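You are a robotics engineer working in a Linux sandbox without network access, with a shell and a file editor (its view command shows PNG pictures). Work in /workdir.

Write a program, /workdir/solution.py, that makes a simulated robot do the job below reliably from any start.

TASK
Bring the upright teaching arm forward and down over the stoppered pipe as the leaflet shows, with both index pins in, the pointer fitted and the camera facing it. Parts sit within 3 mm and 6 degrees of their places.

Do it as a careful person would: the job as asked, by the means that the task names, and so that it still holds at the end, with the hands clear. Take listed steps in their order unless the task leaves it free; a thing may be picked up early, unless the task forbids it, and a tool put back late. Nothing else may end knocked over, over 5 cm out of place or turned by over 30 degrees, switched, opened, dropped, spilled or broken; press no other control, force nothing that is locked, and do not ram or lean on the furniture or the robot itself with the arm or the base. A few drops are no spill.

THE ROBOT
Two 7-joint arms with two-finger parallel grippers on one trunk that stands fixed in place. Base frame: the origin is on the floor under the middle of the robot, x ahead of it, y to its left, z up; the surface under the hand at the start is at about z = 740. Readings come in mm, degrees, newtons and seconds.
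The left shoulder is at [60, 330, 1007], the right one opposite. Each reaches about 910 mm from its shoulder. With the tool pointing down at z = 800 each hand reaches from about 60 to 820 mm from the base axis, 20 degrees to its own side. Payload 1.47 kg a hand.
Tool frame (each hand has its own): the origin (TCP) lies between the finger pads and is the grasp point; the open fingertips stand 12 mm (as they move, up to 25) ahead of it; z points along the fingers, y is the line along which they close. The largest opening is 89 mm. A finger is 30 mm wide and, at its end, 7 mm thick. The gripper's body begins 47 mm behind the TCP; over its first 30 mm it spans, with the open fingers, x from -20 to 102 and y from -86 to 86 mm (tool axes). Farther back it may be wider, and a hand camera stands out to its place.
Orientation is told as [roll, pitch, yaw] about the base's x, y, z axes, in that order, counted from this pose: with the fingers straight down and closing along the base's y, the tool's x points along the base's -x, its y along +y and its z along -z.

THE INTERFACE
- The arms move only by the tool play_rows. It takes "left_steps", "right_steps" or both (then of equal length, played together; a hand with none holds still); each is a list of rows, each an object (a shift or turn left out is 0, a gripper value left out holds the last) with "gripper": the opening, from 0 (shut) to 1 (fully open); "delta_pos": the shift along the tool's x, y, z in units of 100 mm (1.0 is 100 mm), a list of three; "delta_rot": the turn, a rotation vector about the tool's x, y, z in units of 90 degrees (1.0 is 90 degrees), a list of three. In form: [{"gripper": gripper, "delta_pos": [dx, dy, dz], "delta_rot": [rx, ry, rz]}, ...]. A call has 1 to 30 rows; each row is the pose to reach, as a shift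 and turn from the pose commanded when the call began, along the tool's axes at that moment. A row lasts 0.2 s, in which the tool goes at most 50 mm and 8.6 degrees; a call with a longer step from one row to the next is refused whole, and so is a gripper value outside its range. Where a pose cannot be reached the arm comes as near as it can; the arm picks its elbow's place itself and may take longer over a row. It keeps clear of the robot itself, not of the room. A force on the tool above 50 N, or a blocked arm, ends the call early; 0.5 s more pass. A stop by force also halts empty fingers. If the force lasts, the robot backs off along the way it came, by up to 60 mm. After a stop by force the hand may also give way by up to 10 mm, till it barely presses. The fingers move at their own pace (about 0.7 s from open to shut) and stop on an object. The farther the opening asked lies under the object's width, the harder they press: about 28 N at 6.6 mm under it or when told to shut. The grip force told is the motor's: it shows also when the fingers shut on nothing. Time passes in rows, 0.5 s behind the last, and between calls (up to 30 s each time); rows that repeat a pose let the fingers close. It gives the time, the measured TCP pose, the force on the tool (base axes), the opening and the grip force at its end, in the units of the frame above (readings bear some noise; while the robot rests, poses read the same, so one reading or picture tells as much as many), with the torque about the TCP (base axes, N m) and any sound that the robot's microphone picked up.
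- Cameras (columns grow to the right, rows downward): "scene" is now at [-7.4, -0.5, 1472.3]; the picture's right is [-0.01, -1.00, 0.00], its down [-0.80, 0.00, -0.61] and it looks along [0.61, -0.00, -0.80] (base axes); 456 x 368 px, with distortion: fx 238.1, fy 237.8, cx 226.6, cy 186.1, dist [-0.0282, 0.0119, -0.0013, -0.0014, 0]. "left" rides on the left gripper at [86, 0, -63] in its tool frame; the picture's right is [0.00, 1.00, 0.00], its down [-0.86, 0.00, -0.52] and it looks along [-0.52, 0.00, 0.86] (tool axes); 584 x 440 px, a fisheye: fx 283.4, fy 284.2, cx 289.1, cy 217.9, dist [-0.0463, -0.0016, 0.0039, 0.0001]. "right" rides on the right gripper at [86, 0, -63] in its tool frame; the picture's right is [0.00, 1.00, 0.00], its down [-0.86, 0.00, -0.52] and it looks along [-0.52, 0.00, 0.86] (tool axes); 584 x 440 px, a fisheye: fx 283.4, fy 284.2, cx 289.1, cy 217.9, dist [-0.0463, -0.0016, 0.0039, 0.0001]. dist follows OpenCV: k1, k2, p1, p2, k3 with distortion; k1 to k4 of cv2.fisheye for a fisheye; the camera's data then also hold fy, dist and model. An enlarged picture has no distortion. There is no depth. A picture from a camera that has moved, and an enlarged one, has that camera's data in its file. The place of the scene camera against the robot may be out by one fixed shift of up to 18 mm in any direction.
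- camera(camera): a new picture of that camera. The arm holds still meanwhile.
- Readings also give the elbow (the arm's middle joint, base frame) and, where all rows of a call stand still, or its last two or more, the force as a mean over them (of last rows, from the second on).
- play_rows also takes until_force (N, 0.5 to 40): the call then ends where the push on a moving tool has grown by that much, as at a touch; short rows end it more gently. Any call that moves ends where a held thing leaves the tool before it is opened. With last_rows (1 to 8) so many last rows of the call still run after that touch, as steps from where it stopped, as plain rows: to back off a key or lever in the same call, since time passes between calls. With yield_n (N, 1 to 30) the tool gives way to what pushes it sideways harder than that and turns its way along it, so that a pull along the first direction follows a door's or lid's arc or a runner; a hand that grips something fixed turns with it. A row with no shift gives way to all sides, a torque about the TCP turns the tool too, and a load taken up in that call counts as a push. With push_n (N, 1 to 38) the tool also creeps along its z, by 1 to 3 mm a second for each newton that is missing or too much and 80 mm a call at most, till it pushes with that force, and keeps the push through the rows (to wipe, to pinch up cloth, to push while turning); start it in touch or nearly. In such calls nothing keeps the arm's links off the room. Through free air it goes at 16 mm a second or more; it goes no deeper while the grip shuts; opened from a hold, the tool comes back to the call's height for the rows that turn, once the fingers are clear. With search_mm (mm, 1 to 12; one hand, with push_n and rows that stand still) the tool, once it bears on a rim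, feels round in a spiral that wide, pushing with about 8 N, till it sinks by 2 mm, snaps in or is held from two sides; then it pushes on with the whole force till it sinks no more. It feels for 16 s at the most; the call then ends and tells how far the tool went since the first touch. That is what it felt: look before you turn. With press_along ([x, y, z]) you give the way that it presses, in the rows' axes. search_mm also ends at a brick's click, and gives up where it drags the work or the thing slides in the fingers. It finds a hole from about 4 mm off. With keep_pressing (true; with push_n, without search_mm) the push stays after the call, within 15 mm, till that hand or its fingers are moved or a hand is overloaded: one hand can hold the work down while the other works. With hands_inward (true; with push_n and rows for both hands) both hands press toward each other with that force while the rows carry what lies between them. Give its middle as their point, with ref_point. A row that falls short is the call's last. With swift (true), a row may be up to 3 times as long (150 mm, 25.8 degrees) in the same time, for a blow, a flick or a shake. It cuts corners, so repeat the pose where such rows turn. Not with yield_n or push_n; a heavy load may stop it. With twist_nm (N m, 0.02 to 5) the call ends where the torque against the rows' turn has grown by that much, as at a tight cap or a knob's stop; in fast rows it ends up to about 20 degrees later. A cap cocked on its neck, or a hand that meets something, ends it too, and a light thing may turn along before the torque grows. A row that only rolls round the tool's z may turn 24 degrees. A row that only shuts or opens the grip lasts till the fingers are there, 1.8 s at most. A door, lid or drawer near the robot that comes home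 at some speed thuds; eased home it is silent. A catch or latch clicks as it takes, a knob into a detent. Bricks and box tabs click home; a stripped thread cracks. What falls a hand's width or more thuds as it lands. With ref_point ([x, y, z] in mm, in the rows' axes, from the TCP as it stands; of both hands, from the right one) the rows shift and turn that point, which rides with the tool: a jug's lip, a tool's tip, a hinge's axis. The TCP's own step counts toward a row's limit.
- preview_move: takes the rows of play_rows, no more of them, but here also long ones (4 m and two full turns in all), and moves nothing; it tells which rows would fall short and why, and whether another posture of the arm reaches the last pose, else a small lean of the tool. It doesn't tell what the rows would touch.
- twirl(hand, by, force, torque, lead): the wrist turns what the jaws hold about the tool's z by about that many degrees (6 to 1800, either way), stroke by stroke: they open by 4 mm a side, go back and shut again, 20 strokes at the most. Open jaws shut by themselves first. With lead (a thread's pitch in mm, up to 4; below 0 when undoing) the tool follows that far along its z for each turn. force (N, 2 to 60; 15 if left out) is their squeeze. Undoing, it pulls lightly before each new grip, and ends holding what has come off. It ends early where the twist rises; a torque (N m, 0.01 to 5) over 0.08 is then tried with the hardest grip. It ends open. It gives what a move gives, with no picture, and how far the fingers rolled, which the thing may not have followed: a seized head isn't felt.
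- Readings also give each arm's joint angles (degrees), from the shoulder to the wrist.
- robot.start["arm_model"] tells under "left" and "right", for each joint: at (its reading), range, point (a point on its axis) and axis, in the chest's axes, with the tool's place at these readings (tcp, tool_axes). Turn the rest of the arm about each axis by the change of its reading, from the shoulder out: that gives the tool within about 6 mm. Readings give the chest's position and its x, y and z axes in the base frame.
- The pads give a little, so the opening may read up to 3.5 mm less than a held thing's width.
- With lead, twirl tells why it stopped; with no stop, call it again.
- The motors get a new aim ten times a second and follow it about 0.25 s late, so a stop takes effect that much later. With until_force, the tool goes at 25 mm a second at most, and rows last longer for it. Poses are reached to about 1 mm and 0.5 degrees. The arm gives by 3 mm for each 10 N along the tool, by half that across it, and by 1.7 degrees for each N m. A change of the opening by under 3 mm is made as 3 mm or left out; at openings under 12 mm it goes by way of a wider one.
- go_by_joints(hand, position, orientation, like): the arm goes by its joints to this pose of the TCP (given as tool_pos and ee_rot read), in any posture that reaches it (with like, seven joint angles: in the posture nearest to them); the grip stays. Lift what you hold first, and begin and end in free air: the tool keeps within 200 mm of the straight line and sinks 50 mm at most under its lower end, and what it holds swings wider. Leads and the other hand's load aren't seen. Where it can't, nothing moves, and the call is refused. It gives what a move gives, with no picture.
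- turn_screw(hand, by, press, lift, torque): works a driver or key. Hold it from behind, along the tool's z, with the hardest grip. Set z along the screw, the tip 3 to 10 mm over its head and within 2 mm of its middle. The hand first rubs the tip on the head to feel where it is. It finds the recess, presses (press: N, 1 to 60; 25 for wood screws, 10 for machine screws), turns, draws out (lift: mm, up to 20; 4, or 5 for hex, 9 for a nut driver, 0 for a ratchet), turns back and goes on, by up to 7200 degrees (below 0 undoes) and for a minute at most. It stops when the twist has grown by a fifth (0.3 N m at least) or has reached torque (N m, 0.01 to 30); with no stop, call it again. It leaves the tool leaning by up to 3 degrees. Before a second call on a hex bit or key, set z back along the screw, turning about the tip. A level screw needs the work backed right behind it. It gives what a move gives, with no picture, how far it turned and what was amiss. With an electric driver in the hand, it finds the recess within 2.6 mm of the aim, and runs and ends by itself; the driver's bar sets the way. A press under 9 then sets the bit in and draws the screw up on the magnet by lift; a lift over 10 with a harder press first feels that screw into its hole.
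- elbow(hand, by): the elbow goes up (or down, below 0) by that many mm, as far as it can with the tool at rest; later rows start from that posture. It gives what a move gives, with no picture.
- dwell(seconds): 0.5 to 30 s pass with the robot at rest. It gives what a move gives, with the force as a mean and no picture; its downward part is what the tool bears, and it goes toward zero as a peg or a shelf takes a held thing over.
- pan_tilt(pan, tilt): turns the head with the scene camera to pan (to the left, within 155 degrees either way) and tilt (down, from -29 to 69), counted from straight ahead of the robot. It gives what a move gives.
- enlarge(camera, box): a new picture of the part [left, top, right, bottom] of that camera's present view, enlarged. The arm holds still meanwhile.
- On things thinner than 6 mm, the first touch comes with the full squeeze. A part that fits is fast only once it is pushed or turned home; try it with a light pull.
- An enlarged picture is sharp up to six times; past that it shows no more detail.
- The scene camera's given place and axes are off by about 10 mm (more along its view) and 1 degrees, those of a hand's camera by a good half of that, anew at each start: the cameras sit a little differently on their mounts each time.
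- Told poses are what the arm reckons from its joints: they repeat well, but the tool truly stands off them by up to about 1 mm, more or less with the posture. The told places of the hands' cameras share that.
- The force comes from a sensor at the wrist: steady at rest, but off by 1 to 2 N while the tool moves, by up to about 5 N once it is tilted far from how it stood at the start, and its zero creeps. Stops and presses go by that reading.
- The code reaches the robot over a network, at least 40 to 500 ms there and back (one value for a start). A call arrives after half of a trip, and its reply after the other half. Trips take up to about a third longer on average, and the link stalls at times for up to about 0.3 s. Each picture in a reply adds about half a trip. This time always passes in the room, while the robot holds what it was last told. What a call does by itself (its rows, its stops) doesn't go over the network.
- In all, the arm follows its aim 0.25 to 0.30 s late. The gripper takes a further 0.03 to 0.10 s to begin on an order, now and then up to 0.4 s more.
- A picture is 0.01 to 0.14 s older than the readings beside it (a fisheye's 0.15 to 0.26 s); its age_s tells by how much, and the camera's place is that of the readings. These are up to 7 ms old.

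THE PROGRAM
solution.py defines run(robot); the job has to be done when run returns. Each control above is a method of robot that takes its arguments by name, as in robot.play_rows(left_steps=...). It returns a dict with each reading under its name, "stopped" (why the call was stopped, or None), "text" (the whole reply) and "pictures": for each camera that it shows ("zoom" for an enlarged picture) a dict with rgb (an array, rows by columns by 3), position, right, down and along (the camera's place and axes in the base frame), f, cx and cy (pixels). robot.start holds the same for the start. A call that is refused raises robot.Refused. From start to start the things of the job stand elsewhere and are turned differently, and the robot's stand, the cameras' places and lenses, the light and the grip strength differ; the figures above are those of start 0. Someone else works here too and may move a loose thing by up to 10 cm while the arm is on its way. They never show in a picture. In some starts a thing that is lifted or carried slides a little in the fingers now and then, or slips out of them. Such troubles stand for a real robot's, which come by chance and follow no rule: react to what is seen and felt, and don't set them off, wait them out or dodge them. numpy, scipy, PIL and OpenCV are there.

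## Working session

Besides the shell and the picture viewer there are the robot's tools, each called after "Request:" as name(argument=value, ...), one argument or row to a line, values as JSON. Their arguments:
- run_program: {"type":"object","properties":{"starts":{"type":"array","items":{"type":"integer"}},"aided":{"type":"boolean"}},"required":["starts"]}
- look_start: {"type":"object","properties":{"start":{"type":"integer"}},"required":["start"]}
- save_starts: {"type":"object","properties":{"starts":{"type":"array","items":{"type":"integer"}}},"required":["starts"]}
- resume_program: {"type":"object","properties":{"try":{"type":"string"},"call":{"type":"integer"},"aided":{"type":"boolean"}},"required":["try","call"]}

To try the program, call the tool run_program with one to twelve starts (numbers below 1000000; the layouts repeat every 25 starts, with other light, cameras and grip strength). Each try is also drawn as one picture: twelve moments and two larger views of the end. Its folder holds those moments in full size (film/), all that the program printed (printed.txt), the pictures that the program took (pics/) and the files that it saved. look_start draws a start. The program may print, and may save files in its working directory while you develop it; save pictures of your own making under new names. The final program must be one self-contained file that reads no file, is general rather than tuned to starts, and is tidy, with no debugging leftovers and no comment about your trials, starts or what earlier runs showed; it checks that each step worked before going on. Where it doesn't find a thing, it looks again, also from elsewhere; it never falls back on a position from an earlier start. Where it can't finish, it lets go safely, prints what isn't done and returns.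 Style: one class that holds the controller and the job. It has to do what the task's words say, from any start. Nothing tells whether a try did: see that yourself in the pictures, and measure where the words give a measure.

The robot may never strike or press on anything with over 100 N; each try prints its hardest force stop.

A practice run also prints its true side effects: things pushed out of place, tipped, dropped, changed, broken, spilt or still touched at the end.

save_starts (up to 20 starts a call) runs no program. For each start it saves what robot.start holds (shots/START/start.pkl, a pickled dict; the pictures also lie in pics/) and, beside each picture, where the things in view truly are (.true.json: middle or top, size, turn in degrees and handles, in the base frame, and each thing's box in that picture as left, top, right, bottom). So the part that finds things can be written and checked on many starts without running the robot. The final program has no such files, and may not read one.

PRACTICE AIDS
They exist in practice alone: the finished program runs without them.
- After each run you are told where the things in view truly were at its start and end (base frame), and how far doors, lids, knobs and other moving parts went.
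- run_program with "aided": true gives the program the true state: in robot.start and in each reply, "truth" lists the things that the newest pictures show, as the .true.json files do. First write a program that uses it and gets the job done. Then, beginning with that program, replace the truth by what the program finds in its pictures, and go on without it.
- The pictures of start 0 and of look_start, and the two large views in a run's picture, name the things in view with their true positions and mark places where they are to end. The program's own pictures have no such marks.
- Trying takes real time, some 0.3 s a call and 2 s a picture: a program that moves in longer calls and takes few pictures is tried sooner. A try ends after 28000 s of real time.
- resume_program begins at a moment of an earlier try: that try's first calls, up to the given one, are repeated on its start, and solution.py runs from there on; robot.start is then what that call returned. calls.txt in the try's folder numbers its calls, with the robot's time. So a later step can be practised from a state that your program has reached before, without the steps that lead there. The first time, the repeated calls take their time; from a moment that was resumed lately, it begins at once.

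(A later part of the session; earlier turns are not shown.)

```bash
cd /workdir && ls && wc -l src/*.py && cat build.sh && ls dev | head -80
```

```text
build.sh
dev
m.png
m2.png
mont.py
pics
runs
shots
solution.py
src
start0
tr.py
  147 src/a_head.py
  215 src/b_models.py
  243 src/c_vision.py
  300 src/d_motion.py
  287 src/e_seeing.py
  583 src/f_job.py
 1775 total
#!/bin/bash
cd /workdir; cat src/[a-f]_*.py > solution.py
if [ "$1" = dev ]; then cat dev/harness.py >> solution.py; fi
if [ -n "$2" ]; then echo "$2" >> solution.py; fi
cat src/[a-f]_*.py > dev/cur.py; python3 -m py_compile solution.py && rm -rf __pycache__
ba.py
base.py
brief.py
bundle.py
collect.py
cur.py
e1.py
e2.py
e3.py
e4.py
e5.py
e6.py
e7.py
e8.py
ed.py
eng.py
fallback_032.py
geo.py
harness.py
he0.pkl
he0b.pkl
k1.py
kin.py
lg.sh
lm.py
o1.py
o2.py
o3.py
o4.py
o5.py
o6.py
rec.sh
show.py
sim.py
sim_drop.py
sim_far.py
sm.sh
src_v1
src_v2
src_v3
src_v4
state.py
t_age.py
t_arm.py
t_cal.py
t_det.py
t_dim.py
t_elbow.py
t_exa.py
t_find.py
t_kit.py
t_leaf.py
t_pad.py
t_pad2.py
t_ref.py
t_self.py
t_sur.py
why.py
why2.py
why3.py
```

```bash
cd /workdir && cat src/a_head.py src/b_models.py
```

```text
"""Sets up the teaching arm as its leaflet shows.

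Order of work: pipe, stopper, upper arm, forearm, wrist, two index pins, pointer, mast camera.
Things are found by fitting their outlines to the hand cameras' pictures, and every route is
played through on a model of the arm before it is driven. Lengths are mm, angles degrees.
"""
from collections import Counter, namedtuple
from functools import lru_cache
from itertools import product

import cv2
import numpy as np
from numpy.linalg import inv, norm
from scipy.optimize import least_squares
from scipy.spatial import ConvexHull
from scipy.spatial.transform import Rotation

# ---------------------------------------------------------------------------------- geometry

X, Y, Z = EYE = np.eye(3)


def turn(axis, angle):
    """Rotation matrix about a unit axis."""
    x, y, z = axis
    k = np.array([[0, -z, y], [z, 0, -x], [-y, x, 0]])
    a = np.radians(angle)
    return EYE + np.sin(a) * k + (1 - np.cos(a)) * k @ k


def pose(place=(0, 0, 0), axes=EYE):
    """4 x 4 transform."""
    t = np.eye(4)
    t[:3, :3], t[:3, 3] = axes, place
    return t


def nudge(six):
    """Transform of a shift and a rotation vector."""
    angle = norm(six[3:6])
    return pose(six[:3], turn(six[3:6] / angle, angle) if angle else EYE)


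def bearings(axes):
    """Roll, pitch and yaw of a rotation matrix."""
    yaw = np.degrees(np.arctan2(axes[1, 0], axes[0, 0]))
    rest = turn(Z, -yaw) @ axes
    return [*np.degrees(np.arctan2((-rest[1, 2], -rest[2, 0]), (rest[1, 1], rest[0, 0]))).tolist(), float(yaw)]


def apply(t, points):
    return np.asarray(points, float) @ t[:3, :3].T + t[:3, 3]


def unit(vector):
    return vector / norm(vector)


def angle_between(a, b):
    return np.degrees(np.arccos(np.clip(a @ b, -1, 1)))


def apart(a, b):
    """Distance and angle between two poses."""
    cosine = (np.trace(a[:3, :3].T @ b[:3, :3]) - 1) / 2
    return norm(a[:3, 3] - b[:3, 3]), np.degrees(np.arccos(np.clip(cosine, -1, 1)))


def sweep(a, b, step=40.0):
    """Evenly spaced poses from a (left out) to b."""
    shift = b[:3, 3] - a[:3, 3]
    spin = Rotation.from_matrix(a[:3, :3].T @ b[:3, :3]).as_rotvec(degrees=True)
    count = int(max(norm(shift) / step, norm(spin) / 8)) + 1
    return [pose(share * shift) @ a @ nudge(np.r_[0, 0, 0, share * spin])
            for share in np.arange(1, count + 1) / count]


def box(xs, ys, zs):
    return np.array(list(product(xs, ys, zs)), float)


def drum(radius, ends, axis=2, at=(0, 0), sides=20):
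    """Corners of a prism along a coordinate axis; with one end, of a flat disc."""
    a = np.arange(sides) * 2 * np.pi / sides
    rims = [np.insert(np.c_[at[0] + r * np.cos(a), at[1] + r * np.sin(a)], axis, end, axis=1)
            for r, end in zip(np.broadcast_to(radius, len(ends)), ends)]
    return np.vstack(rims)


def chamfered(radius, low, high, cut, sides=20):
    """Corners of a prism along z with its rims cut."""
    return drum((radius - cut, radius, radius, radius - cut), (low, low + cut, high - cut, high), sides=sides)


def moved(t, shapes):
    """A shape is the corners of a convex body and its colour; one with no colour only hides."""
    return [(apply(t, corners), colour) for corners, colour in shapes]


def solid(corners):
    """Face planes and bounds of a convex body; None for a flat one."""
    if len(corners) < 6 or np.linalg.svd(corners - corners.mean(0), compute_uv=False)[2] < 1e-6:
        return None
    return np.unique(ConvexHull(corners).equations.round(5), axis=0), corners.min(0), corners.max(0)


def solids(shapes):
    return [body for body in (solid(corners) for corners, _ in shapes) if body]


def skin(corners, gap):
    """Points spread over the faces of an eight-cornered body."""
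    cell = corners.reshape(2, 2, 2, 3)
    counts = [int(norm(np.diff(cell, axis=k), axis=-1).max() / gap) + 2 for k in range(3)]
    grid = box(*(np.linspace(0, 1, n) for n in counts))
    grid = grid[((grid == 0) | (grid == 1)).any(1)]
    u, v, w = (np.c_[1 - share, share] for share in grid.T)
    return np.einsum('ni,nj,nk,ijkc->nc', u, v, w, cell)


def clearance(points, bodies, most=40.0):
    """Least distance from the points to the bodies, counted up to a limit."""
    points = points.reshape(-1, 3)
    first, last = points.min(0), points.max(0)
    for faces, low, high in bodies:
        if (first < high + most).all() and (last > low - most).all():
            near = points[((points > low - most) & (points < high + most)).all(1)]
            if len(near):
                most = max(0, min(most, (near @ faces[:, :3].T + faces[:, 3]).max(1).min()))
    return most


def hidden(origin, points, body, margin=0.5, short=4.0):
    """Which of the points lie behind a body, seen from the origin."""
    faces, low, high = body
    lengths = norm(points - origin, axis=1)
    rays = (points - origin) / lengths[:, None]
    middle = (low + high) / 2 - origin
    near = middle @ middle - (rays @ middle) ** 2 < (norm(high - low) / 2 + margin) ** 2
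    slope = rays[near] @ faces[:, :3].T
    cut = (margin - faces[:, :3] @ origin - faces[:, 3]) / np.where(abs(slope) < 1e-9, 1e-9, slope)
    enter = np.where(slope <= -1e-9, cut, 0).max(1, initial=0)
    leave = np.where(slope > -1e-9, cut, np.inf).min(1, initial=np.inf)
    near[near] = enter < np.minimum(leave, lengths[near] - short)
    return near


# ------------------------------------------------------------------------------------ models

HANDS = ('left', 'right')
DOWN = np.diag([-1.0, 1.0, -1.0])  # tool axes with the fingers straight down
WIDEST = 88.9
PARKED = {hand: pose((280, 400 * side, 1130), turn(Z, 60 * side) @ DOWN)
          for hand, side in zip(HANDS, (1, -1))}
EASY_JOINTS = np.array([-18, -46, 0, 127, 0, 98, -138.0])  # either arm as it is parked
JOINT_LIMITS = np.array([(-90, -75, -75, 40, -165, 15, -169), (125, 95, 75, 152, 165, 150, 169)])
LEVERS = np.array([12, 12, 10, 10, 6, 6, 3])  # about how far a degree of each joint moves the hand
ARM_LENGTH, LINK_RADIUS = 642, 55  # from shoulder to wrist with the elbow at its limit
WRIST_ASIDE, WRIST_BEHIND = 76, 247  # where the wrist is against the TCP
TABLE = 740.0

# The kit's frame has its origin on the table under the shoulder, and x along the joints' axes.
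ANGLES = np.array([40.0, 70.0, 70.0])
SETTLING = np.array([0.35, 0.3, 0])
KIT_PLAY = (1.2, 1.2, 1.2, 0, 0, 0, 0.6, 0.8, 1.5)  # how far a close look may move the kit and its joints
KIT_PUSHED = (2, 2, 2, 0.3, 0.3, 0.3, 2, 2, 2)  # the same, where a part that caught may have moved them
KIT_FIXED = (0,) * 9
JOINTS = ('upper arm', 'forearm', 'wrist')
PLATE, RING, SOCKET = 12.0, (0.0, -164.7), (45.0, -215.0)
ON_PLATE = ((-70, -240), (70, 60))
BENCH = ((-420, -560), (290, 470))
SHOULDER_HOLE = pose((-22, 0, 82), turn(X, 40)) @ pose((0, 0, 30))
ELBOW_HOLE = pose((11, 0, 110), turn(X, 70)) @ pose((0, 0, 30))
BUSHING = [(drum(7.5, (-0.6,), 0), 'yellow'), (drum(3.7, (-0.7,), 0), 'dark')]
BASE = [
    (box((-70, 70), (-240, 60), (0, PLATE)), None),
    (box((-69.8, 69.8), (-239, 60), (PLATE,)), 'warm'),
    *((box((x - 1.5, x + 1.5), (-240, 60), (12.1,)), 'dark') for x in (-50, -25, 0, 25, 50)),
    *((drum(5, (PLATE, 15.5), at=at, sides=12), 'dark')
      for at in ((-60, 50), (-60, -230), (60, 50), (60, -150))),
    (drum(22, (PLATE, 19.8), at=RING), 'dark'),
    (box((-11.9, 11.9), (-11.9, 11.9), (PLATE, 29.7)) + (*SOCKET, 0), 'blue'),
    (box((-5.5, 5.5), (-5.5, 5.5), (29.9,)) + (*SOCKET, 0), 'dark'),
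    (drum(42, (PLATE, 17)), None), (drum(36, (17, 36)), None), (drum(36.2, (36, 41)), 'red'),
    (drum(41.2, (-22, -12), 0, (0, 82), 24), 'plain'), (drum(11.9, (-25.4, -22), 0, (0, 82)), 'dark'),
    (drum(26, (12, 22), 0, (0, 82)), None), (drum(19, (22, 56), 0, (0, 82)), None),
    *moved(SHOULDER_HOLE, BUSHING)]
LINKS = [
    [(np.vstack([drum(17.9, (-11.4, 11), 0), drum(21, (-11.4, 11), 0, (0, 110))]), 'plain'),
     (drum(12.9, (-14.2, -11.5), 0, (0, 110)), 'red'), (drum(41, (11.1, 21), 0, (0, 110), 24), 'plain'),
     *moved(ELBOW_HOLE, BUSHING)],
    [(np.vstack([drum(18, (22, 42), 0), drum(14, (22, 42), 0, (0, 100))]), 'plain'),
     (drum(15, (42, 56), 0), None), (drum(11, (10, 22), 0, (0, 100)), None)],
    [(drum(11.9, (-11.8, 29.7)), 'dark'), (drum(12.2, (24, 29)), 'red'), (drum(4.5, (-12,)), 'dark')]]
LEAFLET = [(np.vstack([box((-7, 170), (-217, 217), (0,)), box((140, 170), (-217, 217), (270,))]), None)]
HOLDER = [(box((-22, 22), (-21, 89), (0, 28)), 'plain')]
FURNITURE = [(box(*sides), None) for sides in (
    ((-460, 400), (-1200, 500), (-100, -6)),  # bench top
    ((330, 500), (-1200, 900), (0, 900)),  # wall
    ((-350, 400), (490, 900), (-100, 350)),  # tool chest
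    ((-200, 400), (-1200, -580), (0, 70)), ((100, 400), (-1200, -570), (0, 330)))]  # air trainer
HEAD_MAST = [(box((-150, 40), (-70, 70), (600, 1550)), None)]
HAND_BOX = [(box((-60, 150), (-90, 90), (-320, 20)), None)]
JOINT_BALL = drum((45, 105, 105, 45), (-100, -40, 40, 100), sides=8)

CAMERA_HEAD = np.vstack([box(*np.outer((24, 11, 10) - 1.8 * (1 - axis), (-1, 1))) for axis in EYE])

# A part's frame has its origin at the end that goes in first, and z from there to where it is
# gripped. body: its coloured shape; grip: how far along z, and how far the fingertips reach past
# that; rests: (pitch, roll, odds) as it may stand or lie, the handiest first.
PARTS = {
    'pipe': dict(
        shapes=[(chamfered(16, 0, 36, 0.4), 'grey'), (drum(12.5, (36.1,)), 'dark'), (drum(12.5, (-0.1,)), 'dark')],
        body=0, colour='dark', grip=(23, 9), rests=[(0, 0, 1), (90, 0, 0.9)]),
    'stopper': dict(
        shapes=[(drum((11.1, 12.1), (0, 8)), 'shade'), (chamfered(16, 8, 17, 0.5), 'lime'),
                (drum(11.1, (-0.1,)), 'shade'), (drum(15.8, (7.9,)), 'shade')],
        body=1, colour='lime', grip=(12.5, 4), rests=[(0, 0, 1), (60, 0, 0.9), (90, 0, 0.9), (180, 0, 0.9)]),
    'pin': dict(
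        shapes=[(drum((1.2, 2.9, 2.9), (0, 3, 28)), 'plain'), (chamfered(9.5, 28, 56, 1, 6), 'yellow')],
        body=1, colour='yellow', grip=(59, 7), rests=[(90, 0, 1), (180, 0, 0.8)]),
    'pointer': dict(
        shapes=[(drum((0.5, 3.9, 3.9), (0, 8, 83)), 'plain'), (chamfered(9, 83, 105, 1.4), 'red')],
        body=1, colour='red', grip=(94, 8.5), rests=[(0, 0, 1), (86, 0, 0.9)]),
    'camera': dict(
        shapes=[(box((-4.9, 4.9), (-4.9, 4.9), (0, 50)), 'plain'), (CAMERA_HEAD + 60 * Z, 'dark'),
                *((drum(5.5, (11, 12.8), 1, (x, 60), 12), 'cyan') for x in (-13, 13))],
        body=1, colour='dark', grip=(60, 9),
        rests=[(0, 0, 1), (90, 0, 1), (90, 180, 0.9), (69, 90, 0.85), (69, 270, 0.85), (180, 0, 0.8)])}
# How a part may have slid and swivelled between the fingers, in the tool's axes, the least first.
SLIPS = sorted(((x, 0, z, 0, swivel, 0) for x in (0, -7, 7) for z in (0, 6, -6) for swivel in (0, -14, 14, -28, 28)),
               key=lambda slip: norm(np.divide(slip, (1, 1, 1, 2, 2, 2))))
# How far short of home the fingers may let go: a pin is pushed on, and the pointer drops by itself.
SHORTS = {'pin': (0, 11, 12.5, 14.5, 17), 'pointer': (0, 8, 16)}
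# What is fitted: its kind, how deep it goes into its seat, and the hand that does it best.
SEATS = {'pipe': ('pipe', 8, 'left'), 'stopper': ('stopper', 8, 'left'),
         'shoulder pin': ('pin', 28, 'left'), 'elbow pin': ('pin', 28, 'left'),
         'pointer': ('pointer', 83, 'right'), 'camera': ('camera', 18, 'right')}


def length(postures):
    """A measure of the way through some postures, with a little added for each stop."""
    return (norm(np.diff(postures, axis=0) * LEVERS, axis=1) + 30).sum()


def levelled(kit):
    """A pose set down flat on the table."""
    return pose((*kit[:2, 3], TABLE), spin_of(kit))


def link_frames(kit, angles):
    frames = [kit]
    for length, angle in zip((82, 110, 100), angles):
        frames.append(frames[-1] @ pose((0, 0, length), turn(X, angle)))
    return frames[1:]


def kit_shapes(kit, angles):
    frames = [kit] + link_frames(kit, angles)
    return [shape for t, shapes in zip(frames, [BASE] + LINKS) for shape in moved(t, shapes)]


def seat_of(name, kit, angles):
    """Where a part belongs."""
    upper, _, wrist = link_frames(kit, angles)
    inward, pointer = pose((28, 0, 0), turn(Y, -90)), wrist @ pose((0, 0, 71), turn(X, 180))
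    raised = max(0, kit[2, 3] + PLATE + 45 - pointer[2, 3])  # under a low arm it stands on the stopper
    return {'pipe': kit @ pose((*RING, PLATE)), 'stopper': kit @ pose((*RING, PLATE + 28)),
            'shoulder pin': kit @ SHOULDER_HOLE @ inward, 'elbow pin': upper @ ELBOW_HOLE @ inward,
            'pointer': pointer @ pose((0, 0, raised)),
            'camera': kit @ pose((*SOCKET, PLATE))}[name]


def fingertip(opening):
    """How far the fingertips stand ahead of the TCP."""
    return np.interp(opening, [0, 13, 27, 45, 67, 89], [25, 25.5, 25.4, 23.8, 19.8, 12.5])


def hand_shapes(opening):
    """Gripper body and fingers in the tool's frame."""
    tip, half = fingertip(opening), opening / 2
    bodies = [box((-22, 33), (-54, 54), (-150, -44))]
    link = box((-15, 15), (half / 2, half * 0.8 + 54), (tip - 62, tip - 40))
    link[1::2, 1] = np.tile([half, half + 16], 2)
    finger = (box((-15, 15), (half, half + 7.5), (tip - 48, tip)),
              box((-10, 10), (half, half + 14), (tip - 50, tip - 10)),
              link, box((-15, 15), (half / 2, half * 0.8 + 54), (-85, tip - 62)))
    bodies += [corners * (1, side, 1) for side in (1, -1) for corners in finger]
    return [(corners, None) for corners in bodies]


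@lru_cache(maxsize=None)
def hand_points(opening, gap):
    """Points on the gripper and its camera."""
    body, *fingers = (corners for corners, _ in hand_shapes(opening))
    camera = box((72, 114), (-17, 17), (-100, -58)), box((30, 80), (-10, 10), (-150, -90))
    return np.vstack([skin(corners, gap) for corners in fingers]
                     + [skin(corners, max(gap, 14)) for corners in (body, *camera)])


def resting(kind, pitch, roll):
    """A part's pose as it lies on a level top, with its body over the origin."""
    t = pose(axes=turn(X, pitch) @ turn(Z, roll))
    floor = corners_of(kind, t)[:, 2].min() - (4 if (kind, pitch) == ('pointer', 0) else 0)
    return pose((*-middle_of(kind, t)[:2], -floor)) @ t


def rests_of(kind):
    """The poses in which a part can be put down; the pointer stands only in its holder."""
    return [resting(kind, pitch, roll) for pitch, roll, _ in PARTS[kind]['rests'][kind == 'pointer':]]


def middle_of(kind, place):
    return apply(place, PARTS[kind]['shapes'][PARTS[kind]['body']][0].mean(0))


def misfit(kind, off):
    """How far a part's body is from its place, given its pose against its seat."""
    return middle_of(kind, off) - middle_of(kind, pose())


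def spin_of(t):
    """The part of a turn that is about z."""
    return turn(Z, np.degrees(np.arctan2(t[1, 0] - t[0, 1], t[0, 0] + t[1, 1])))


def corners_of(kind, place):
    return np.vstack([corners for corners, _ in moved(place, PARTS[kind]['shapes'])])


def girth(kind, held):
    """How wide a part is between the fingers, given its pose in the tool's frame."""
    shapes = [shape for shape in PARTS[kind]['shapes'] if shape[1] != 'plain' or abs(held[1, 2]) > 0.9]
    return np.ptp(np.vstack([corners for corners, _ in moved(held, shapes)])[:, 1])


def askew(held):
    """Whether a part is pinched by its corners, which will only do to take it to a better spot."""
    return 0.35 < abs(held[1, 2]) < 0.9


def grasp_of(kind, place, across, tilt, aside):
    """Tool pose that closes along a level line on a resting part, leaning about that line."""
    (along, inset), corners = PARTS[kind]['grip'], corners_of(kind, place)
    slant = abs(across @ place[:3, 2])
    point = middle_of(kind, place) if kind == 'pin' and (tilt or slant > 0.35) else apply(place, (0, 0, along))
    if slant > 0.9:  # by its ends
        point = (corners.min(0) + corners.max(0)) / 2
    axes = turn(across, tilt) @ np.c_[np.cross(Z, across), across, -Z]
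    # A leaning pad reaches the part with its lower corner, which has to stay off the bench.
    slope, height = axes[2, 0], point[2] - corners[:, 2].min() - 1.5
    shift = aside + np.sign(slope) * max(9 * abs(slope), 15 - height / (2 * abs(slope) + 1e-9))
    inset = min(inset, (height + shift * slope - 15 * abs(slope)) / -axes[2, 2])
    tool = pose(point, axes)
    return tool @ pose((shift, 0, inset - fingertip(girth(kind, inv(tool) @ place))))


def within(points, bounds):
    flat = np.asarray(points)[..., :2]
    return ((flat > bounds[0]) & (flat < bounds[1])).all(-1)
```

```bash
cd /workdir && cat src/c_vision.py
```

```text
# ---------------------------------------------------------------------------------- pictures

# How the logarithms of red, green and blue step up at the edge of a shape of each colour.
TINTS = {'dark': (0, -1, 0), 'yellow': (1, 0, -1), 'red': (1, -1, 0), 'warm': (1, -1, 0),
         'lime': (0, 1, -1), 'blue': (-1, 0, 1), 'cyan': (-1, 1, 0)}

# The kit's pose, its angles and some things' places, as fitted to pictures; then, for each thing,
# for the kit's base and for its links, the share of its outline that lies on edges.
Fit = namedtuple('Fit', 'kit angles places shares')


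def best_fit(fits, enough):
    """The first fit in which the first thing has a share that is enough, or else the best one."""
    best = None
    for fit in fits:
        if best is None or fit.shares[0] > best.shares[0]:
            best = fit
        if best.shares[0] > enough:
            break
    return best


def told_pose(shot):
    return pose(shot['position'], np.transpose([shot['right'], shot['down'], shot['along']]))


def project(picture, points, eye=None):
    """Pixels of points in the base frame."""
    eye = picture['eye'] if eye is None else eye
    x, y, z = ((np.atleast_2d(points) - eye[:3, 3]) @ eye[:3, :3]).T
    if picture.get('model') == 'fisheye':
        off = np.hypot(x, y) + 1e-9
        angle = np.minimum(np.arctan2(off, z), 1.5)
        scale = angle * np.polyval([*picture['dist'][::-1], 1], angle ** 2) / off
    else:
        scale = 1 / np.maximum(z, 1e-3)
    return np.c_[picture['f'] * x * scale + picture['cx'],
                 picture.get('fy', picture['f']) * y * scale + picture['cy']]


def on_level(picture, pixels, height):
    """Where the rays of these pixels meet a level; far away if they don't."""
    flat = (np.atleast_2d(pixels) - (picture['cx'], picture['cy'])) / (
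        picture['f'], picture.get('fy', picture['f']))
    rays = np.c_[flat, np.ones(len(flat))]
    if picture.get('model') == 'fisheye':
        angle = off = norm(flat, axis=1) + 1e-9
        for _ in range(6):
            angle = off / np.polyval([*picture['dist'][::-1], 1], angle ** 2)
        rays = np.c_[flat * (np.sin(angle) / off)[:, None], np.cos(angle)]
    rays = rays @ picture['eye'][:3, :3].T
    origin = picture['eye'][:3, 3]
    return origin + rays * (abs(origin[2] - height) / np.maximum(-rays[:, 2:], 1e-3))


def in_view(picture, pixels):
    rows, columns = picture['rgb'].shape[:2]
    inside = within(pixels, ((4, 4), (columns - 5, rows - 5)))
    if picture.get('model') == 'fisheye':
        inside &= norm(pixels - (picture['cx'], picture['cy']), axis=1) < 0.92 * picture['f']
    return inside


def colour_masks(picture):
    """Which pixels have the colours of the parts and of the bench's mat."""
    if 'masks' not in picture:
        soft = cv2.GaussianBlur(picture['soft'], (0, 0), 0.5 if 'model' in picture else 1.5)
        red, green, blue = np.log(soft + 10).transpose(2, 0, 1)
        warm, sunny = red - green, green - blue
        masks = dict(yellow=(sunny > 0.75) & (warm > 0.05), lime=(sunny > 0.6) & (warm < -0.08),
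                     red=(warm > 0.6) & (sunny < 0.6), blue=(sunny < -0.17) & (warm < -0.12),
                     cyan=(warm < -0.3) & (abs(sunny + 0.03) < 0.14))
        plain = ~np.any(list(masks.values()), axis=0)
        masks['mat'] = plain & (sunny - warm > 0.17) & (warm < 0)
        level = np.median(green[masks['mat']]) if masks['mat'].mean() > 0.02 else 4.6
        dim = level - green
        masks['dark'] = plain & (dim > 0.15) & (sunny - warm < 0.1 + 0.15 * dim) | masks['cyan']
        picture['masks'] = masks
    return picture['masks']


def blobs(mask):
    """Centre, area and pixels of each larger patch of a mask."""
    count, labels, stats, centres = cv2.connectedComponentsWithStats(mask.astype(np.uint8))
    return [(centres[k], stats[k, 4], labels == k) for k in range(1, count) if stats[k, 4] >= 15]


def likeness(picture, shapes, place, patch, valid):
    """How well a part at this place covers a patch of colour: 1 at best."""
    pixels = [project(picture, corners) for corners, _ in moved(place, shapes)]
    rows, columns = patch.shape
    left, top = np.clip(np.vstack(pixels).min(0) - 6, 0, (columns - 1, rows - 1)).astype(int)
    right, bottom = np.clip(np.vstack(pixels).max(0) + 7, 1, (columns, rows)).astype(int)
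    window = np.s_[top:bottom, left:right]
    label = np.zeros(patch[window].shape, np.uint8)
    facing = (picture['eye'][:3, 3] - place[:3, 3]) @ place[:3, 1] > 20
    for index, (corners, (_, colour)) in enumerate(zip(pixels, shapes)):
        if index < 2 or colour == 'cyan' and facing:
            hull = cv2.convexHull(np.clip((corners - (left, top)) * 8, -2e4, 2e4).astype(np.int32))
            cv2.fillConvexPoly(label, hull, {'plain': 1, 'cyan': 3}.get(colour, 2), shift=3)
    masks, seen = colour_masks(picture), valid[window]
    body, steel, lenses = label >= 2, (label == 1) & seen, (label == 3) & seen
    shared = np.count_nonzero(body & patch[window])
    score = shared / (np.count_nonzero(body & seen) + 0.5 * np.count_nonzero(body & ~seen)
                      + np.count_nonzero(patch) - shared)
    slack = 0.02 * np.count_nonzero(body) + 1
    bare = np.count_nonzero(steel & masks['mat'][window])
    score *= 1 - 0.4 * (bare + 0.3 * slack) / (np.count_nonzero(steel) + slack)
    cyan = masks['cyan'][window] & patch[window]
    return score * (1 - 0.3 * np.count_nonzero(cyan ^ lenses) / (np.count_nonzero(cyan | lenses) + slack))


def refuted(pictures, bodies, kind, place):
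    """Whether most pictures with a clear view of a part's place show none of its colour there."""
    points, votes = middle_of(kind, place) + box((-5, 0, 5), (-5, 0, 5), (-3, 3)), 0
    for picture in pictures:
        pixels = project(picture, points)
        if in_view(picture, pixels).all() and not any(
                hidden(picture['eye'][:3, 3], points, body, 3).any() for body in bodies + picture['fingers']):
            columns, rows = pixels.round().astype(int).T
            votes += 1 if colour_masks(picture)[PARTS[kind]['colour']][rows, columns].mean() > 0.15 else -1.5
    return votes < 0


def reversed_camera(pictures, place):
    """Whether the pictures show the mast camera's lenses on the other side than this place has them."""
    votes = 0
    for picture in pictures:
        facing = unit(picture['eye'][:3, 3] - middle_of('camera', place)) @ place[:3, 1]
        side, levels = np.sign(facing), []
        for xs, y in (((-15, -13, -11, 11, 13, 15), 12.8), ((-3, 0, 3), 11)):  # on the lenses, and between
            pixels = project(picture, apply(place, box(xs, (y * side,), (58, 60, 62))))
            if abs(facing) > 0.15 and in_view(picture, pixels).all():
                columns, rows = pixels.round().astype(int).T
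                levels.append(np.log(np.median(picture['soft'][rows, columns], 0) + 12) @ (-1, 2, 0))
        if len(levels) == 2:
            votes += facing * np.sign(levels[0] - levels[1] - 0.35)
    return votes < 0


def outline(picture, eye, shapes, bodies):
    """Marks along the visible outlines of shapes, each as a blend of two of their corners."""
    origin, marks, offset = eye[:3, 3], [], 0
    for index, (corners, colour) in enumerate(shapes):
        rays = corners - origin
        ahead = unit(rays.mean(0))
        if colour and (rays @ ahead).min() > 5:
            right = unit(np.cross(eye[:3, 1], ahead))
            flat = np.c_[rays @ right, rays @ np.cross(ahead, right)] / (rays @ ahead)[:, None]
            first = cv2.convexHull((flat * 1000).astype(np.float32), returnPoints=False).ravel()
            second = np.roll(first, -1)
            run = np.r_[0, np.cumsum(norm(flat[second] - flat[first], axis=1))] * picture['f']
            along = np.arange(3.5, run[-1], max(7, run[-1] / 200))
            side = np.searchsorted(run, along) - 1
            marks.append(np.c_[first[side] + offset, second[side] + offset, np.full(len(side), index),
                               (along - run[side]) / (run[side + 1] - run[side])])
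        offset += len(corners)
    marks = np.vstack(marks + [np.zeros((0, 4))])
    (first, second, shape), blend = marks[:, :3].astype(int).T, marks[:, 3:]
    corners = np.vstack([corners for corners, _ in shapes])
    edge = corners[second] - corners[first]
    points = corners[first] + blend * edge
    pixels = project(picture, points, eye)
    tangent = project(picture, points + 1e-3 * edge, eye) - pixels
    keep = in_view(picture, pixels)
    for index, body in enumerate(bodies + picture['fingers']):
        test = keep & (shape != index)
        if body and test.any():
            keep[test] = ~hidden(origin, points[test], body)
    found = dict(first=first, second=second, blend=blend, shape=shape, pixel=pixels,
                 normal=tangent[:, ::-1] * (1, -1) / (norm(tangent, axis=1)[:, None] + 1e-12),
                 size=norm(points - origin, axis=1) / picture['f'])
    return {key: values[keep] for key, values in found.items()}


def find_edges(picture, marks, shapes, reach):
    """For each mark, the pixel of the best edge within reach across it, and whether there is one."""
    limit = np.maximum(reach / marks['size'], 1.5)[:, None]
    half = int(limit.max() * 2 + 8)
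    steps = np.arange(-half, half + 1) / 2
    normal, profile = marks['normal'], 0
    for aside in (-1.5, 0, 1.5):
        start = marks['pixel'] + aside * normal[:, ::-1] * (1, -1)
        at = (start[:, None] + steps[:, None] * normal[:, None]).astype(np.float32)
        profile = profile + cv2.remap(picture['soft'], at, None, cv2.INTER_LINEAR,
                                      borderMode=cv2.BORDER_REPLICATE) / 3
    rise, steps = np.log((profile[:, :-6] + 12) / (profile[:, 6:] + 12)), steps[3:-3]
    tints = np.array([TINTS.get(shapes[index][1], (0, 0, 0)) for index in marks['shape']])
    contrast = np.where(tints.any(1)[:, None], np.einsum('nsc,nc->ns', rise, tints), abs(rise).max(2))
    peaks = (contrast >= np.roll(contrast, 1, 1)) & (contrast >= np.roll(contrast, -1, 1))
    merit = np.where(peaks & (abs(steps) <= limit), contrast * np.exp(-0.7 * (steps / limit) ** 2), -1)
    best = np.arange(len(merit)), merit.argmax(1)
    change = (profile[:, :-6] - profile[:, 6:])[best]
    slope = np.maximum(np.einsum('nsc,nc->ns', profile[:, 2:-4] - profile[:, 4:-2], change), 0)
    shift = steps[best[1]]
    for _ in range(3):
        weight = (slope ** 2 + 1e-6) * np.exp(-(steps - shift[:, None]) ** 2 / 8)
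        shift = weight @ steps / weight.sum(1)
    return marks['pixel'] + shift[:, None] * normal, (merit[best] > 0) & (contrast[best] > 0.13)


def fit_outlines(pictures, build, spread, reaches, eye_of=lambda x, picture: picture['eye'], x=None):
    """Finds the x, expected within spread of zero, for which build(x) lies on the pictures' edges.

    Gives x and, for each shape, how many of its marks lie on an edge and how many it has.
    """
    spread = np.array(spread, float)
    free = np.flatnonzero(spread)
    x = np.zeros(len(spread)) if x is None else x.copy()
    hits = shape = np.zeros(0, int)
    shapes = build(x)
    for reach in reaches:
        shapes = build(x)
        bodies = [solid(corners) for corners, _ in shapes]
        views = [(picture, outline(picture, eye_of(x, picture), shapes, bodies)) for picture in pictures]
        views = [(picture, marks) for picture, marks in views if len(marks['size'])]
        if not views:
            return x, np.zeros(len(shapes)), np.zeros(len(shapes))
        for picture, marks in views:
            marks['edge'], marks['found'] = find_edges(picture, marks, shapes, reach)

        def misses(x):
            corners, out = np.vstack([corners for corners, _ in build(x)]), []
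            for picture, m in views:
                points = corners[m['first']] * (1 - m['blend']) + corners[m['second']] * m['blend']
                off = project(picture, points, eye_of(x, picture)) - m['edge']
                out.append((off * m['normal']).sum(1) * m['size'])
            return np.concatenate(out)

        found, size, shape = (np.concatenate([marks[key] for _, marks in views])
                              for key in ('found', 'size', 'shape'))
        miss, step = misses(x), np.zeros(len(free))
        slopes = np.array([(misses(x + probe) - miss) / 0.01 for probe in np.eye(len(x))[free] * 0.01]).T
        for _ in range(12):
            outlying = (miss + slopes @ step) / np.maximum(max(reach / 4, 0.3), size / 2)
            weight = found / (1 + outlying ** 2) ** 2 / np.maximum(size, 0.15) ** 2 / 5
            step = -np.linalg.solve(slopes.T @ (weight[:, None] * slopes) + np.diag(spread[free] ** -2),
                                    slopes.T @ (weight * miss) + x[free] / spread[free] ** 2)
        x[free] += step
        hits = found & (abs(miss + slopes @ step) < np.maximum(0.5, 0.8 * size))
    return x, np.bincount(shape, hits, len(shapes)), np.bincount(shape, minlength=len(shapes))
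```

```bash
cd /workdir && cat src/d_motion.py
```

```text
class TeachingArmJob:
    """Drives both arms through the leaflet's steps. A step that goes wrong raises RuntimeError."""

    def __init__(self, robot):
        self.robot = robot
        self.troubles = (RuntimeError, robot.Refused)
        self.state = dict(robot.start)
        self.chest = pose(self.state['chest position'], np.transpose(self.state['chest axes']))
        self.aim = {hand: self.tool(hand) for hand in HANDS}  # the poses last commanded
        self.lens = {hand: robot.start['pictures'][hand] for hand in HANDS}
        self.told_eye = {hand: inv(self.tool(hand)) @ told_pose(self.lens[hand]) for hand in HANDS}
        self.eye = dict(self.told_eye)  # each hand's camera in its tool's frame, as calibrated
        self.kit, self.angles = None, np.zeros(3)
        self.lead = np.array([0, 0.7, 0])  # how far each link lags behind the hand that turns it
        self.leaflet_place, self.leaflet, self.holder = pose((160, -150, 0)), [], []
        self.barred = {hand: [] for hand in HANDS}  # postures that an arm failed to reach
        self.trail = {hand: [] for hand in HANDS}  # the postures by which it came, the latest first
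        self.loose = []  # (score, kind, place) of the parts lying about
        self.fitted = {}  # the parts in their seats, by name, with their poses against these
        self.hand = self.name = self.kind = None  # the hand at work and what it has taken
        self.held = self.source = None  # that part's pose in the tool's frame, and where it was taken

    # -------------------------------------------------------------------------------- moving

    def call(self, control, **arguments):
        reply = getattr(self.robot, control)(**arguments)
        self.state.update(reply)
        return reply

    def tool(self, hand):
        roll, pitch, yaw = self.state[hand + '_ee_rot']
        return pose(self.state[hand + '_tool_pos'],
                    turn(Z, yaw) @ turn(Y, pitch) @ turn(X, roll) @ DOWN)

    def joints(self, hand):
        return np.array(self.state[hand + '_joint angles'], float)

    def opening(self):
        return self.state[self.hand + '_opening']

    def drive(self, path, opening=None, **options):
        """Plays poses as rows of the working hand. Tells why it was stopped, or None."""
        hand = self.hand
        for first in range(0, len(path), 21):
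            goals, rows = path[first:first + 21], []
            for goal in goals:
                change = inv(self.aim[hand]) @ goal
                spin = Rotation.from_matrix(change[:3, :3]).as_rotvec(degrees=True)
                rows.append(dict(delta_pos=(change[:3, 3] / 100).tolist(), delta_rot=(spin / 90).tolist()))
                if opening is not None:
                    rows[-1]['gripper'] = min(opening / WIDEST, 1.0)
            stopped = self.call('play_rows', **{hand + '_steps': rows}, **options)['stopped']
            self.aim[hand], tool = goals[-1], self.tool(hand)
            distance, angle = apart(goals[-1], tool)
            if stopped or distance > 4 or angle > 2.5 or 'push_n' in options:
                nearest = min(goals, key=lambda goal: sum(apart(goal, tool)))
                self.aim[hand] = pose(tool[:3, 3], nearest[:3, :3]) if apart(nearest, tool)[1] < 1 else tool
                self.check_grip()
                return stopped or 'the arm fell short'
            self.check_grip()
        return None

    def slide(self, goal, step=15.0, **options):
        """Goes straight to a pose. Tells why it was stopped, or None."""
        return self.drive(sweep(self.aim[self.hand], goal, step) + [goal], **options)

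    def shift(self, way, step=15.0, **options):
        return self.slide(pose(way) @ self.aim[self.hand], step, **options)

    def set_fingers(self, opening):
        self.call('play_rows', **{self.hand + '_steps': [dict(gripper=min(opening / WIDEST, 1.0))]})

    def close_on(self, width, slack=4):
        """Shuts the fingers gently, and tells whether they hold something this wide, or a slack less."""
        self.set_fingers(width + 5)
        self.set_fingers(0)
        return max(width - slack, 13) < self.opening() + 0.5 < width + 4

    def check_grip(self):
        if self.held is not None and self.opening() < 12:
            self.held = None
            raise RuntimeError(f'the {self.kind} slipped out of the fingers')

    def go_by_joints(self, goal, like):
        try:
            stopped = self.call('go_by_joints', hand=self.hand, position=goal[:3, 3].tolist(),
                                orientation=bearings(goal[:3, :3] @ DOWN), like=[float(a) for a in like])['stopped']
        except self.robot.Refused as refusal:
            stopped = refusal
        self.aim[self.hand] = self.tool(self.hand) if stopped else goal
        self.check_grip()
        if stopped:
            self.barred[self.hand].append(like)
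            raise RuntimeError(f'the {self.hand} hand did not arrive: {stopped}')

    def travel(self, route, opening=None):
        """Takes the working hand along a route, sets its fingers and lets it come to rest for pictures."""
        hand, (goal, corners, _) = self.hand, route
        postures = np.vstack([np.linspace(a, b, int(abs((b - a) * LEVERS).max() / 500) + 2)[1:]
                              for a, b in zip(corners, corners[1:])])
        for tool, posture in zip([*self.chain(hand, postures)[0][:-1], goal], postures):
            self.go_by_joints(tool, posture)
        self.trail[hand] = corners[::-1]
        if opening is not None and abs(opening - self.opening()) > 1.5:
            self.set_fingers(opening)
        else:
            self.call('dwell', seconds=0.5)

    def park(self):
        """Takes the working hand aside; if it is hemmed in, it first feels its way back and up."""
        hand, points = self.hand, self.hull(self.opening(), self.kind, self.held)
        for way in (None, self.aim[hand][:3, 2] * -40, Z * 50, Z * 50):
            if way is not None:
                self.shift(way, 5, until_force=5)
            route = self.route(hand, self.joints(hand), [PARKED[hand]], points, self.obstacles(hand))
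            if route:
                return self.travel(route)
        raise RuntimeError(f'there is no clear way out for the {hand} hand')

    def use(self, hand):
        if self.hand not in (None, hand):
            self.park()
        self.hand = hand

    # ------------------------------------------------------------------------------ planning

    def chain(self, hand, postures):
        """For rows of joint angles: the tool's pose, a point on each joint's axis, and that axis."""
        model = self.state['arm_model'][hand]
        frames, points, lines = np.tile(self.chest, (len(postures), 1, 1)), [], []
        axes, origin = frames[:, :3, :3], frames[:, :3, 3]
        for point, axis, angles in zip(model['point'], model['axis'], (postures - model['at']).T):
            points.append(origin + axes @ point)
            lines.append(axes @ axis)
            axes[:] = axes @ Rotation.from_rotvec(np.outer(angles, axis), degrees=True).as_matrix()
            origin[:] = points[-1] - axes @ point
        tools = frames @ pose(model['tcp'], np.transpose(model['tool_axes']))
        return tools, np.stack(points, 1), np.stack(lines, 1)

    def solve(self, hand, postures, goal, rounds, locked=()):
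        """Takes rows of joint angles to a pose of the tool by least steps, as the robot does.

        Gives them, and which of them got there.
        """
        for _ in range(rounds):
            tools, points, lines = self.chain(hand, postures)
            slopes = np.dstack([np.cross(lines, tools[:, None, :3, 3] - points) / 300, lines])
            slopes[:, locked] = 0
            spins = Rotation.from_matrix(goal[:3, :3] @ tools[:, :3, :3].swapaxes(1, 2)).as_rotvec()
            misses = np.c_[(goal - tools)[:, :3, 3] / 300, spins]
            steps = np.degrees(slopes @ np.linalg.solve(
                slopes.swapaxes(1, 2) @ slopes + 1e-4 * np.eye(6), misses[..., None]))[..., 0]
            postures = postures + steps * 30 / np.maximum(abs(steps).max(1, keepdims=True), 30)
        return postures, norm(misses, axis=1) < 0.01

    def links(self, hand, postures):
        """For rows of joint angles: the tool's pose, and points along the middle of forearm and wrist."""
        tools, points, _ = self.chain(hand, postures)
        forearm = np.linspace(points[:, 3], points[:, 5], 8, axis=1)
        wrist = tools[:, None, :3, 3] - tools[:, None, :3, 2] * [[195], [260]]
        return tools, np.hstack([forearm, wrist])

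    def shoulder(self, hand):
        return apply(self.chest, self.state['arm_model'][hand]['point'][0])

    def spare(self, hand, tool):
        """How much of the arm's length is to spare with the tool at this pose."""
        x, y, z = apply(inv(tool), self.shoulder(hand))
        return ARM_LENGTH - np.hypot(np.hypot(x, y) - WRIST_ASIDE, z + WRIST_BEHIND)

    def postures(self, hand, goals, bodies):
        """The postures at the first goal from which the tool can go straight on through the others.

        Each comes with its cost and with the posture at the last goal.
        """
        if any(self.spare(hand, goal) < 0 for goal in goals):
            return []
        seeds = [(30 - elbow, 25, elbow, 100, wrist, 60, roll) for elbow, wrist, roll
                 in product(range(-55, 40, 15), (-100, 0, 100), (-120, 0, 120))]
        first, there = self.solve(hand, np.array(seeds, float), goals[0], 14, [2])
        first = (first[there] + 180) % 360 - 180
        first = first[((first > JOINT_LIMITS[0]) & (first < JOINT_LIMITS[1])).all(1)]
        if not len(first):
            return []
        stages, good = [first[np.unique(first[:, 2:5:2].round(-1), axis=0, return_index=True)[1]]], True
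        for goal in (t for a, b in zip(goals, goals[1:]) for t in sweep(a, b)):
            stage, there = self.solve(hand, stages[-1], goal, 3)
            good &= there & (abs(stage - stages[-1]).max(1) < 20)
            stages.append(stage)
        options = []
        for way in np.stack(stages, 1)[np.broadcast_to(good, len(stages[0]))]:
            margins = np.minimum(way - JOINT_LIMITS[0], JOINT_LIMITS[1] - way).min(0)
            room = clearance(self.links(hand, way)[1], bodies, 90)
            if margins.min() > 0 and room > LINK_RADIUS + 5:
                cost = np.maximum(25 - margins, 0).sum() + abs(way[0, 2] + 10) / 3 - 2 * room
                options.append((cost, way[0], way[-1]))
        return options

    def scenery(self, angles=None, but=()):
        """Shapes of the kit with what is fitted to it, and of the leaflet."""
        angles = self.angles if angles is None else angles
        return kit_shapes(self.kit, angles) + self.leaflet + self.fitted_shapes(self.kit, angles, but)

    def fitted_shapes(self, kit, angles, but=()):
        return [(corners, None) for name, off in self.fitted.items() if name not in but
                for corners, _ in moved(seat_of(name, kit, angles) @ off, PARTS[SEATS[name][0]]['shapes'])]

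    def obstacles(self, hand, but=None, angles=None):
        """All that a hand has to keep clear of, but for a loose part's place or a fitted part's name."""
        shapes = self.scenery(angles, [but] if isinstance(but, str) else ()) + self.holder
        for _, kind, place in self.loose:
            if place is not but:
                shapes += moved(place, PARTS[kind]['shapes'])
        other = HANDS[hand == 'left']
        shoulder, elbow, wrist = self.chain(other, EASY_JOINTS[None])[1][0, 1::2]
        joints = [JOINT_BALL + point for point in (shoulder * (1, 1, 0), shoulder, elbow, wrist)]
        shapes += [(np.vstack(limb), None) for limb in zip(joints, joints[1:])]
        return solids(shapes + moved(PARKED[other], HAND_BOX) + HEAD_MAST + moved(self.kit, FURNITURE))

    @staticmethod
    def hull(opening, kind=None, held=None):
        """Points on a hand and on what it holds."""
        points = [hand_points(int(opening), 22)]
        if held is not None:
            points += [apply(held, skin(box(*zip(corners.min(0), corners.max(0))), 16))
                       for corners, _ in PARTS[kind]['shapes']]
        return np.vstack(points)

    @staticmethod
    def leeway(poses, opening, bodies):
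        """The room that a hand has at these poses; the pads, being known best, count 6 mm more."""
        points = hand_points(int(opening), 6)
        pads, rest = (clearance(np.array([apply(t, part) for t in poses]), bodies, 16)
                      for part in (points[points[:, 2] > 5], points[points[:, 2] <= 5]))
        return min(pads + 6, rest) if pads > 1 else 0

    def exits(self, hand, posture):
        """Ways from a posture out into free air, each a list of postures."""
        start = self.chain(hand, posture[None])[0][0]
        x, y, z = apply(inv(self.kit), start[:3, 3])
        high, front, side = max(z + 20, 150), min(x - 20, -190), max(y, 220) if y > -60 else min(y, -400)
        inward = unit((self.shoulder(hand) - start[:3, 3]) * (1, 1, 0))
        low, top = np.minimum(JOINT_LIMITS[0], posture) - 3, np.maximum(JOINT_LIMITS[1], posture) + 3
        ways = [[posture]]
        for places in ([(x, y, high)], [(front, y, z)], [(x, y, high), (front, y, high)],
                       [(x, y, high + 110)], [(x, y, high + 110), (front, y, high + 110)],
                       [(x, side, high)], [(x, side, high), (front, side, high)], [(x, y, high) + 120 * inward],
                       [(front, y, z + 35)], [(x, y + 90, z)], [(x, y - 90, z)], [(x, y - 90, z), (front, y - 90, z)]):
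            way = [posture]
            for place in apply(self.kit, places):
                goal = pose(place, start[:3, :3])
                goal = pose(inward * 1.2 * max(5 - self.spare(hand, goal), 0)) @ goal
                (station,), (there,) = self.solve(hand, way[-1][None], goal, 5)
                if there and (station > low).all() and (station < top).all():
                    way.append(station)
            if len(way) > len(places):
                ways.append(way)
        return ways

    def route(self, hand, joints, goals, points, bodies, laden=False):
        """A clear way from a posture to the first goal, from which the tool can go on through the others.

        A laden hand keeps low, so that what slips out of it does not bounce far.
        Gives that goal, the postures on the way to it and the posture at the last goal; or None.
        """
        options = self.postures(hand, goals, bodies)
        options.sort(key=lambda option: option[0] + length([joints, option[1]]) / 40)
        (start,), arm = self.links(hand, joints[None])
        ends = [(t[:3, 3], clearance(apply(t, points), bodies) - 2) for t in (start, goals[0])]
        arm_room = clearance(arm, bodies, 80) - 2

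        def clear(corners, wanted):
            postures = np.vstack([np.linspace(a, b, int(length([a, b]) / 16) + 2)
                                  for a, b in zip(corners, corners[1:] or corners)])
            if any(norm((postures[1:] - barred) * LEVERS, axis=1).min() < 20 for barred in self.barred[hand]):
                return False
            tools, links = self.links(hand, postures)
            clouds = points @ tools[:, :3, :3].swapaxes(1, 2) + tools[:, None, :3, 3]
            needs = np.min([np.where(norm(tools[:, :3, 3] - end, axis=1) < 70, min(room, wanted), wanted)
                            for end, room in ends], 0)
            away = np.min([norm((tools[:, :3, 3] - end)[:, :2], axis=1) for end, _ in ends], 0) > 90
            return (clouds[away, :, 2].min(initial=np.inf) > TABLE + (35 if laden else 5 * wanted)
                    and clearance(links, bodies, 80) > min(LINK_RADIUS + wanted / 4, arm_room)
                    and all(clearance(clouds[needs == need], bodies, need) >= need for need in set(needs) if need > 0))

        def effort(ways):
            postures = np.array(sum(ways, []))
            return length(postures) + 4 * laden * self.chain(hand, postures)[0][:, 2, 3].max()

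        if not options:
            return None
        starts = self.exits(hand, joints) + [[joints] + self.trail[hand][:count] for count in (2, 3, 4)]
        for wanted in (20, 9):
            outs = [way for way in starts if clear(way, wanted)]
            for _, first, last in options[:3]:
                ins = [way[::-1] for way in self.exits(hand, first) if clear(way, wanted)]
                for out, hub, back in sorted(product(outs, ([], [EASY_JOINTS]), ins), key=effort)[:60]:
                    if clear(out[-1:] + hub + back[:1], wanted):
                        return goals[0], out + hub + back, last
        return None
```

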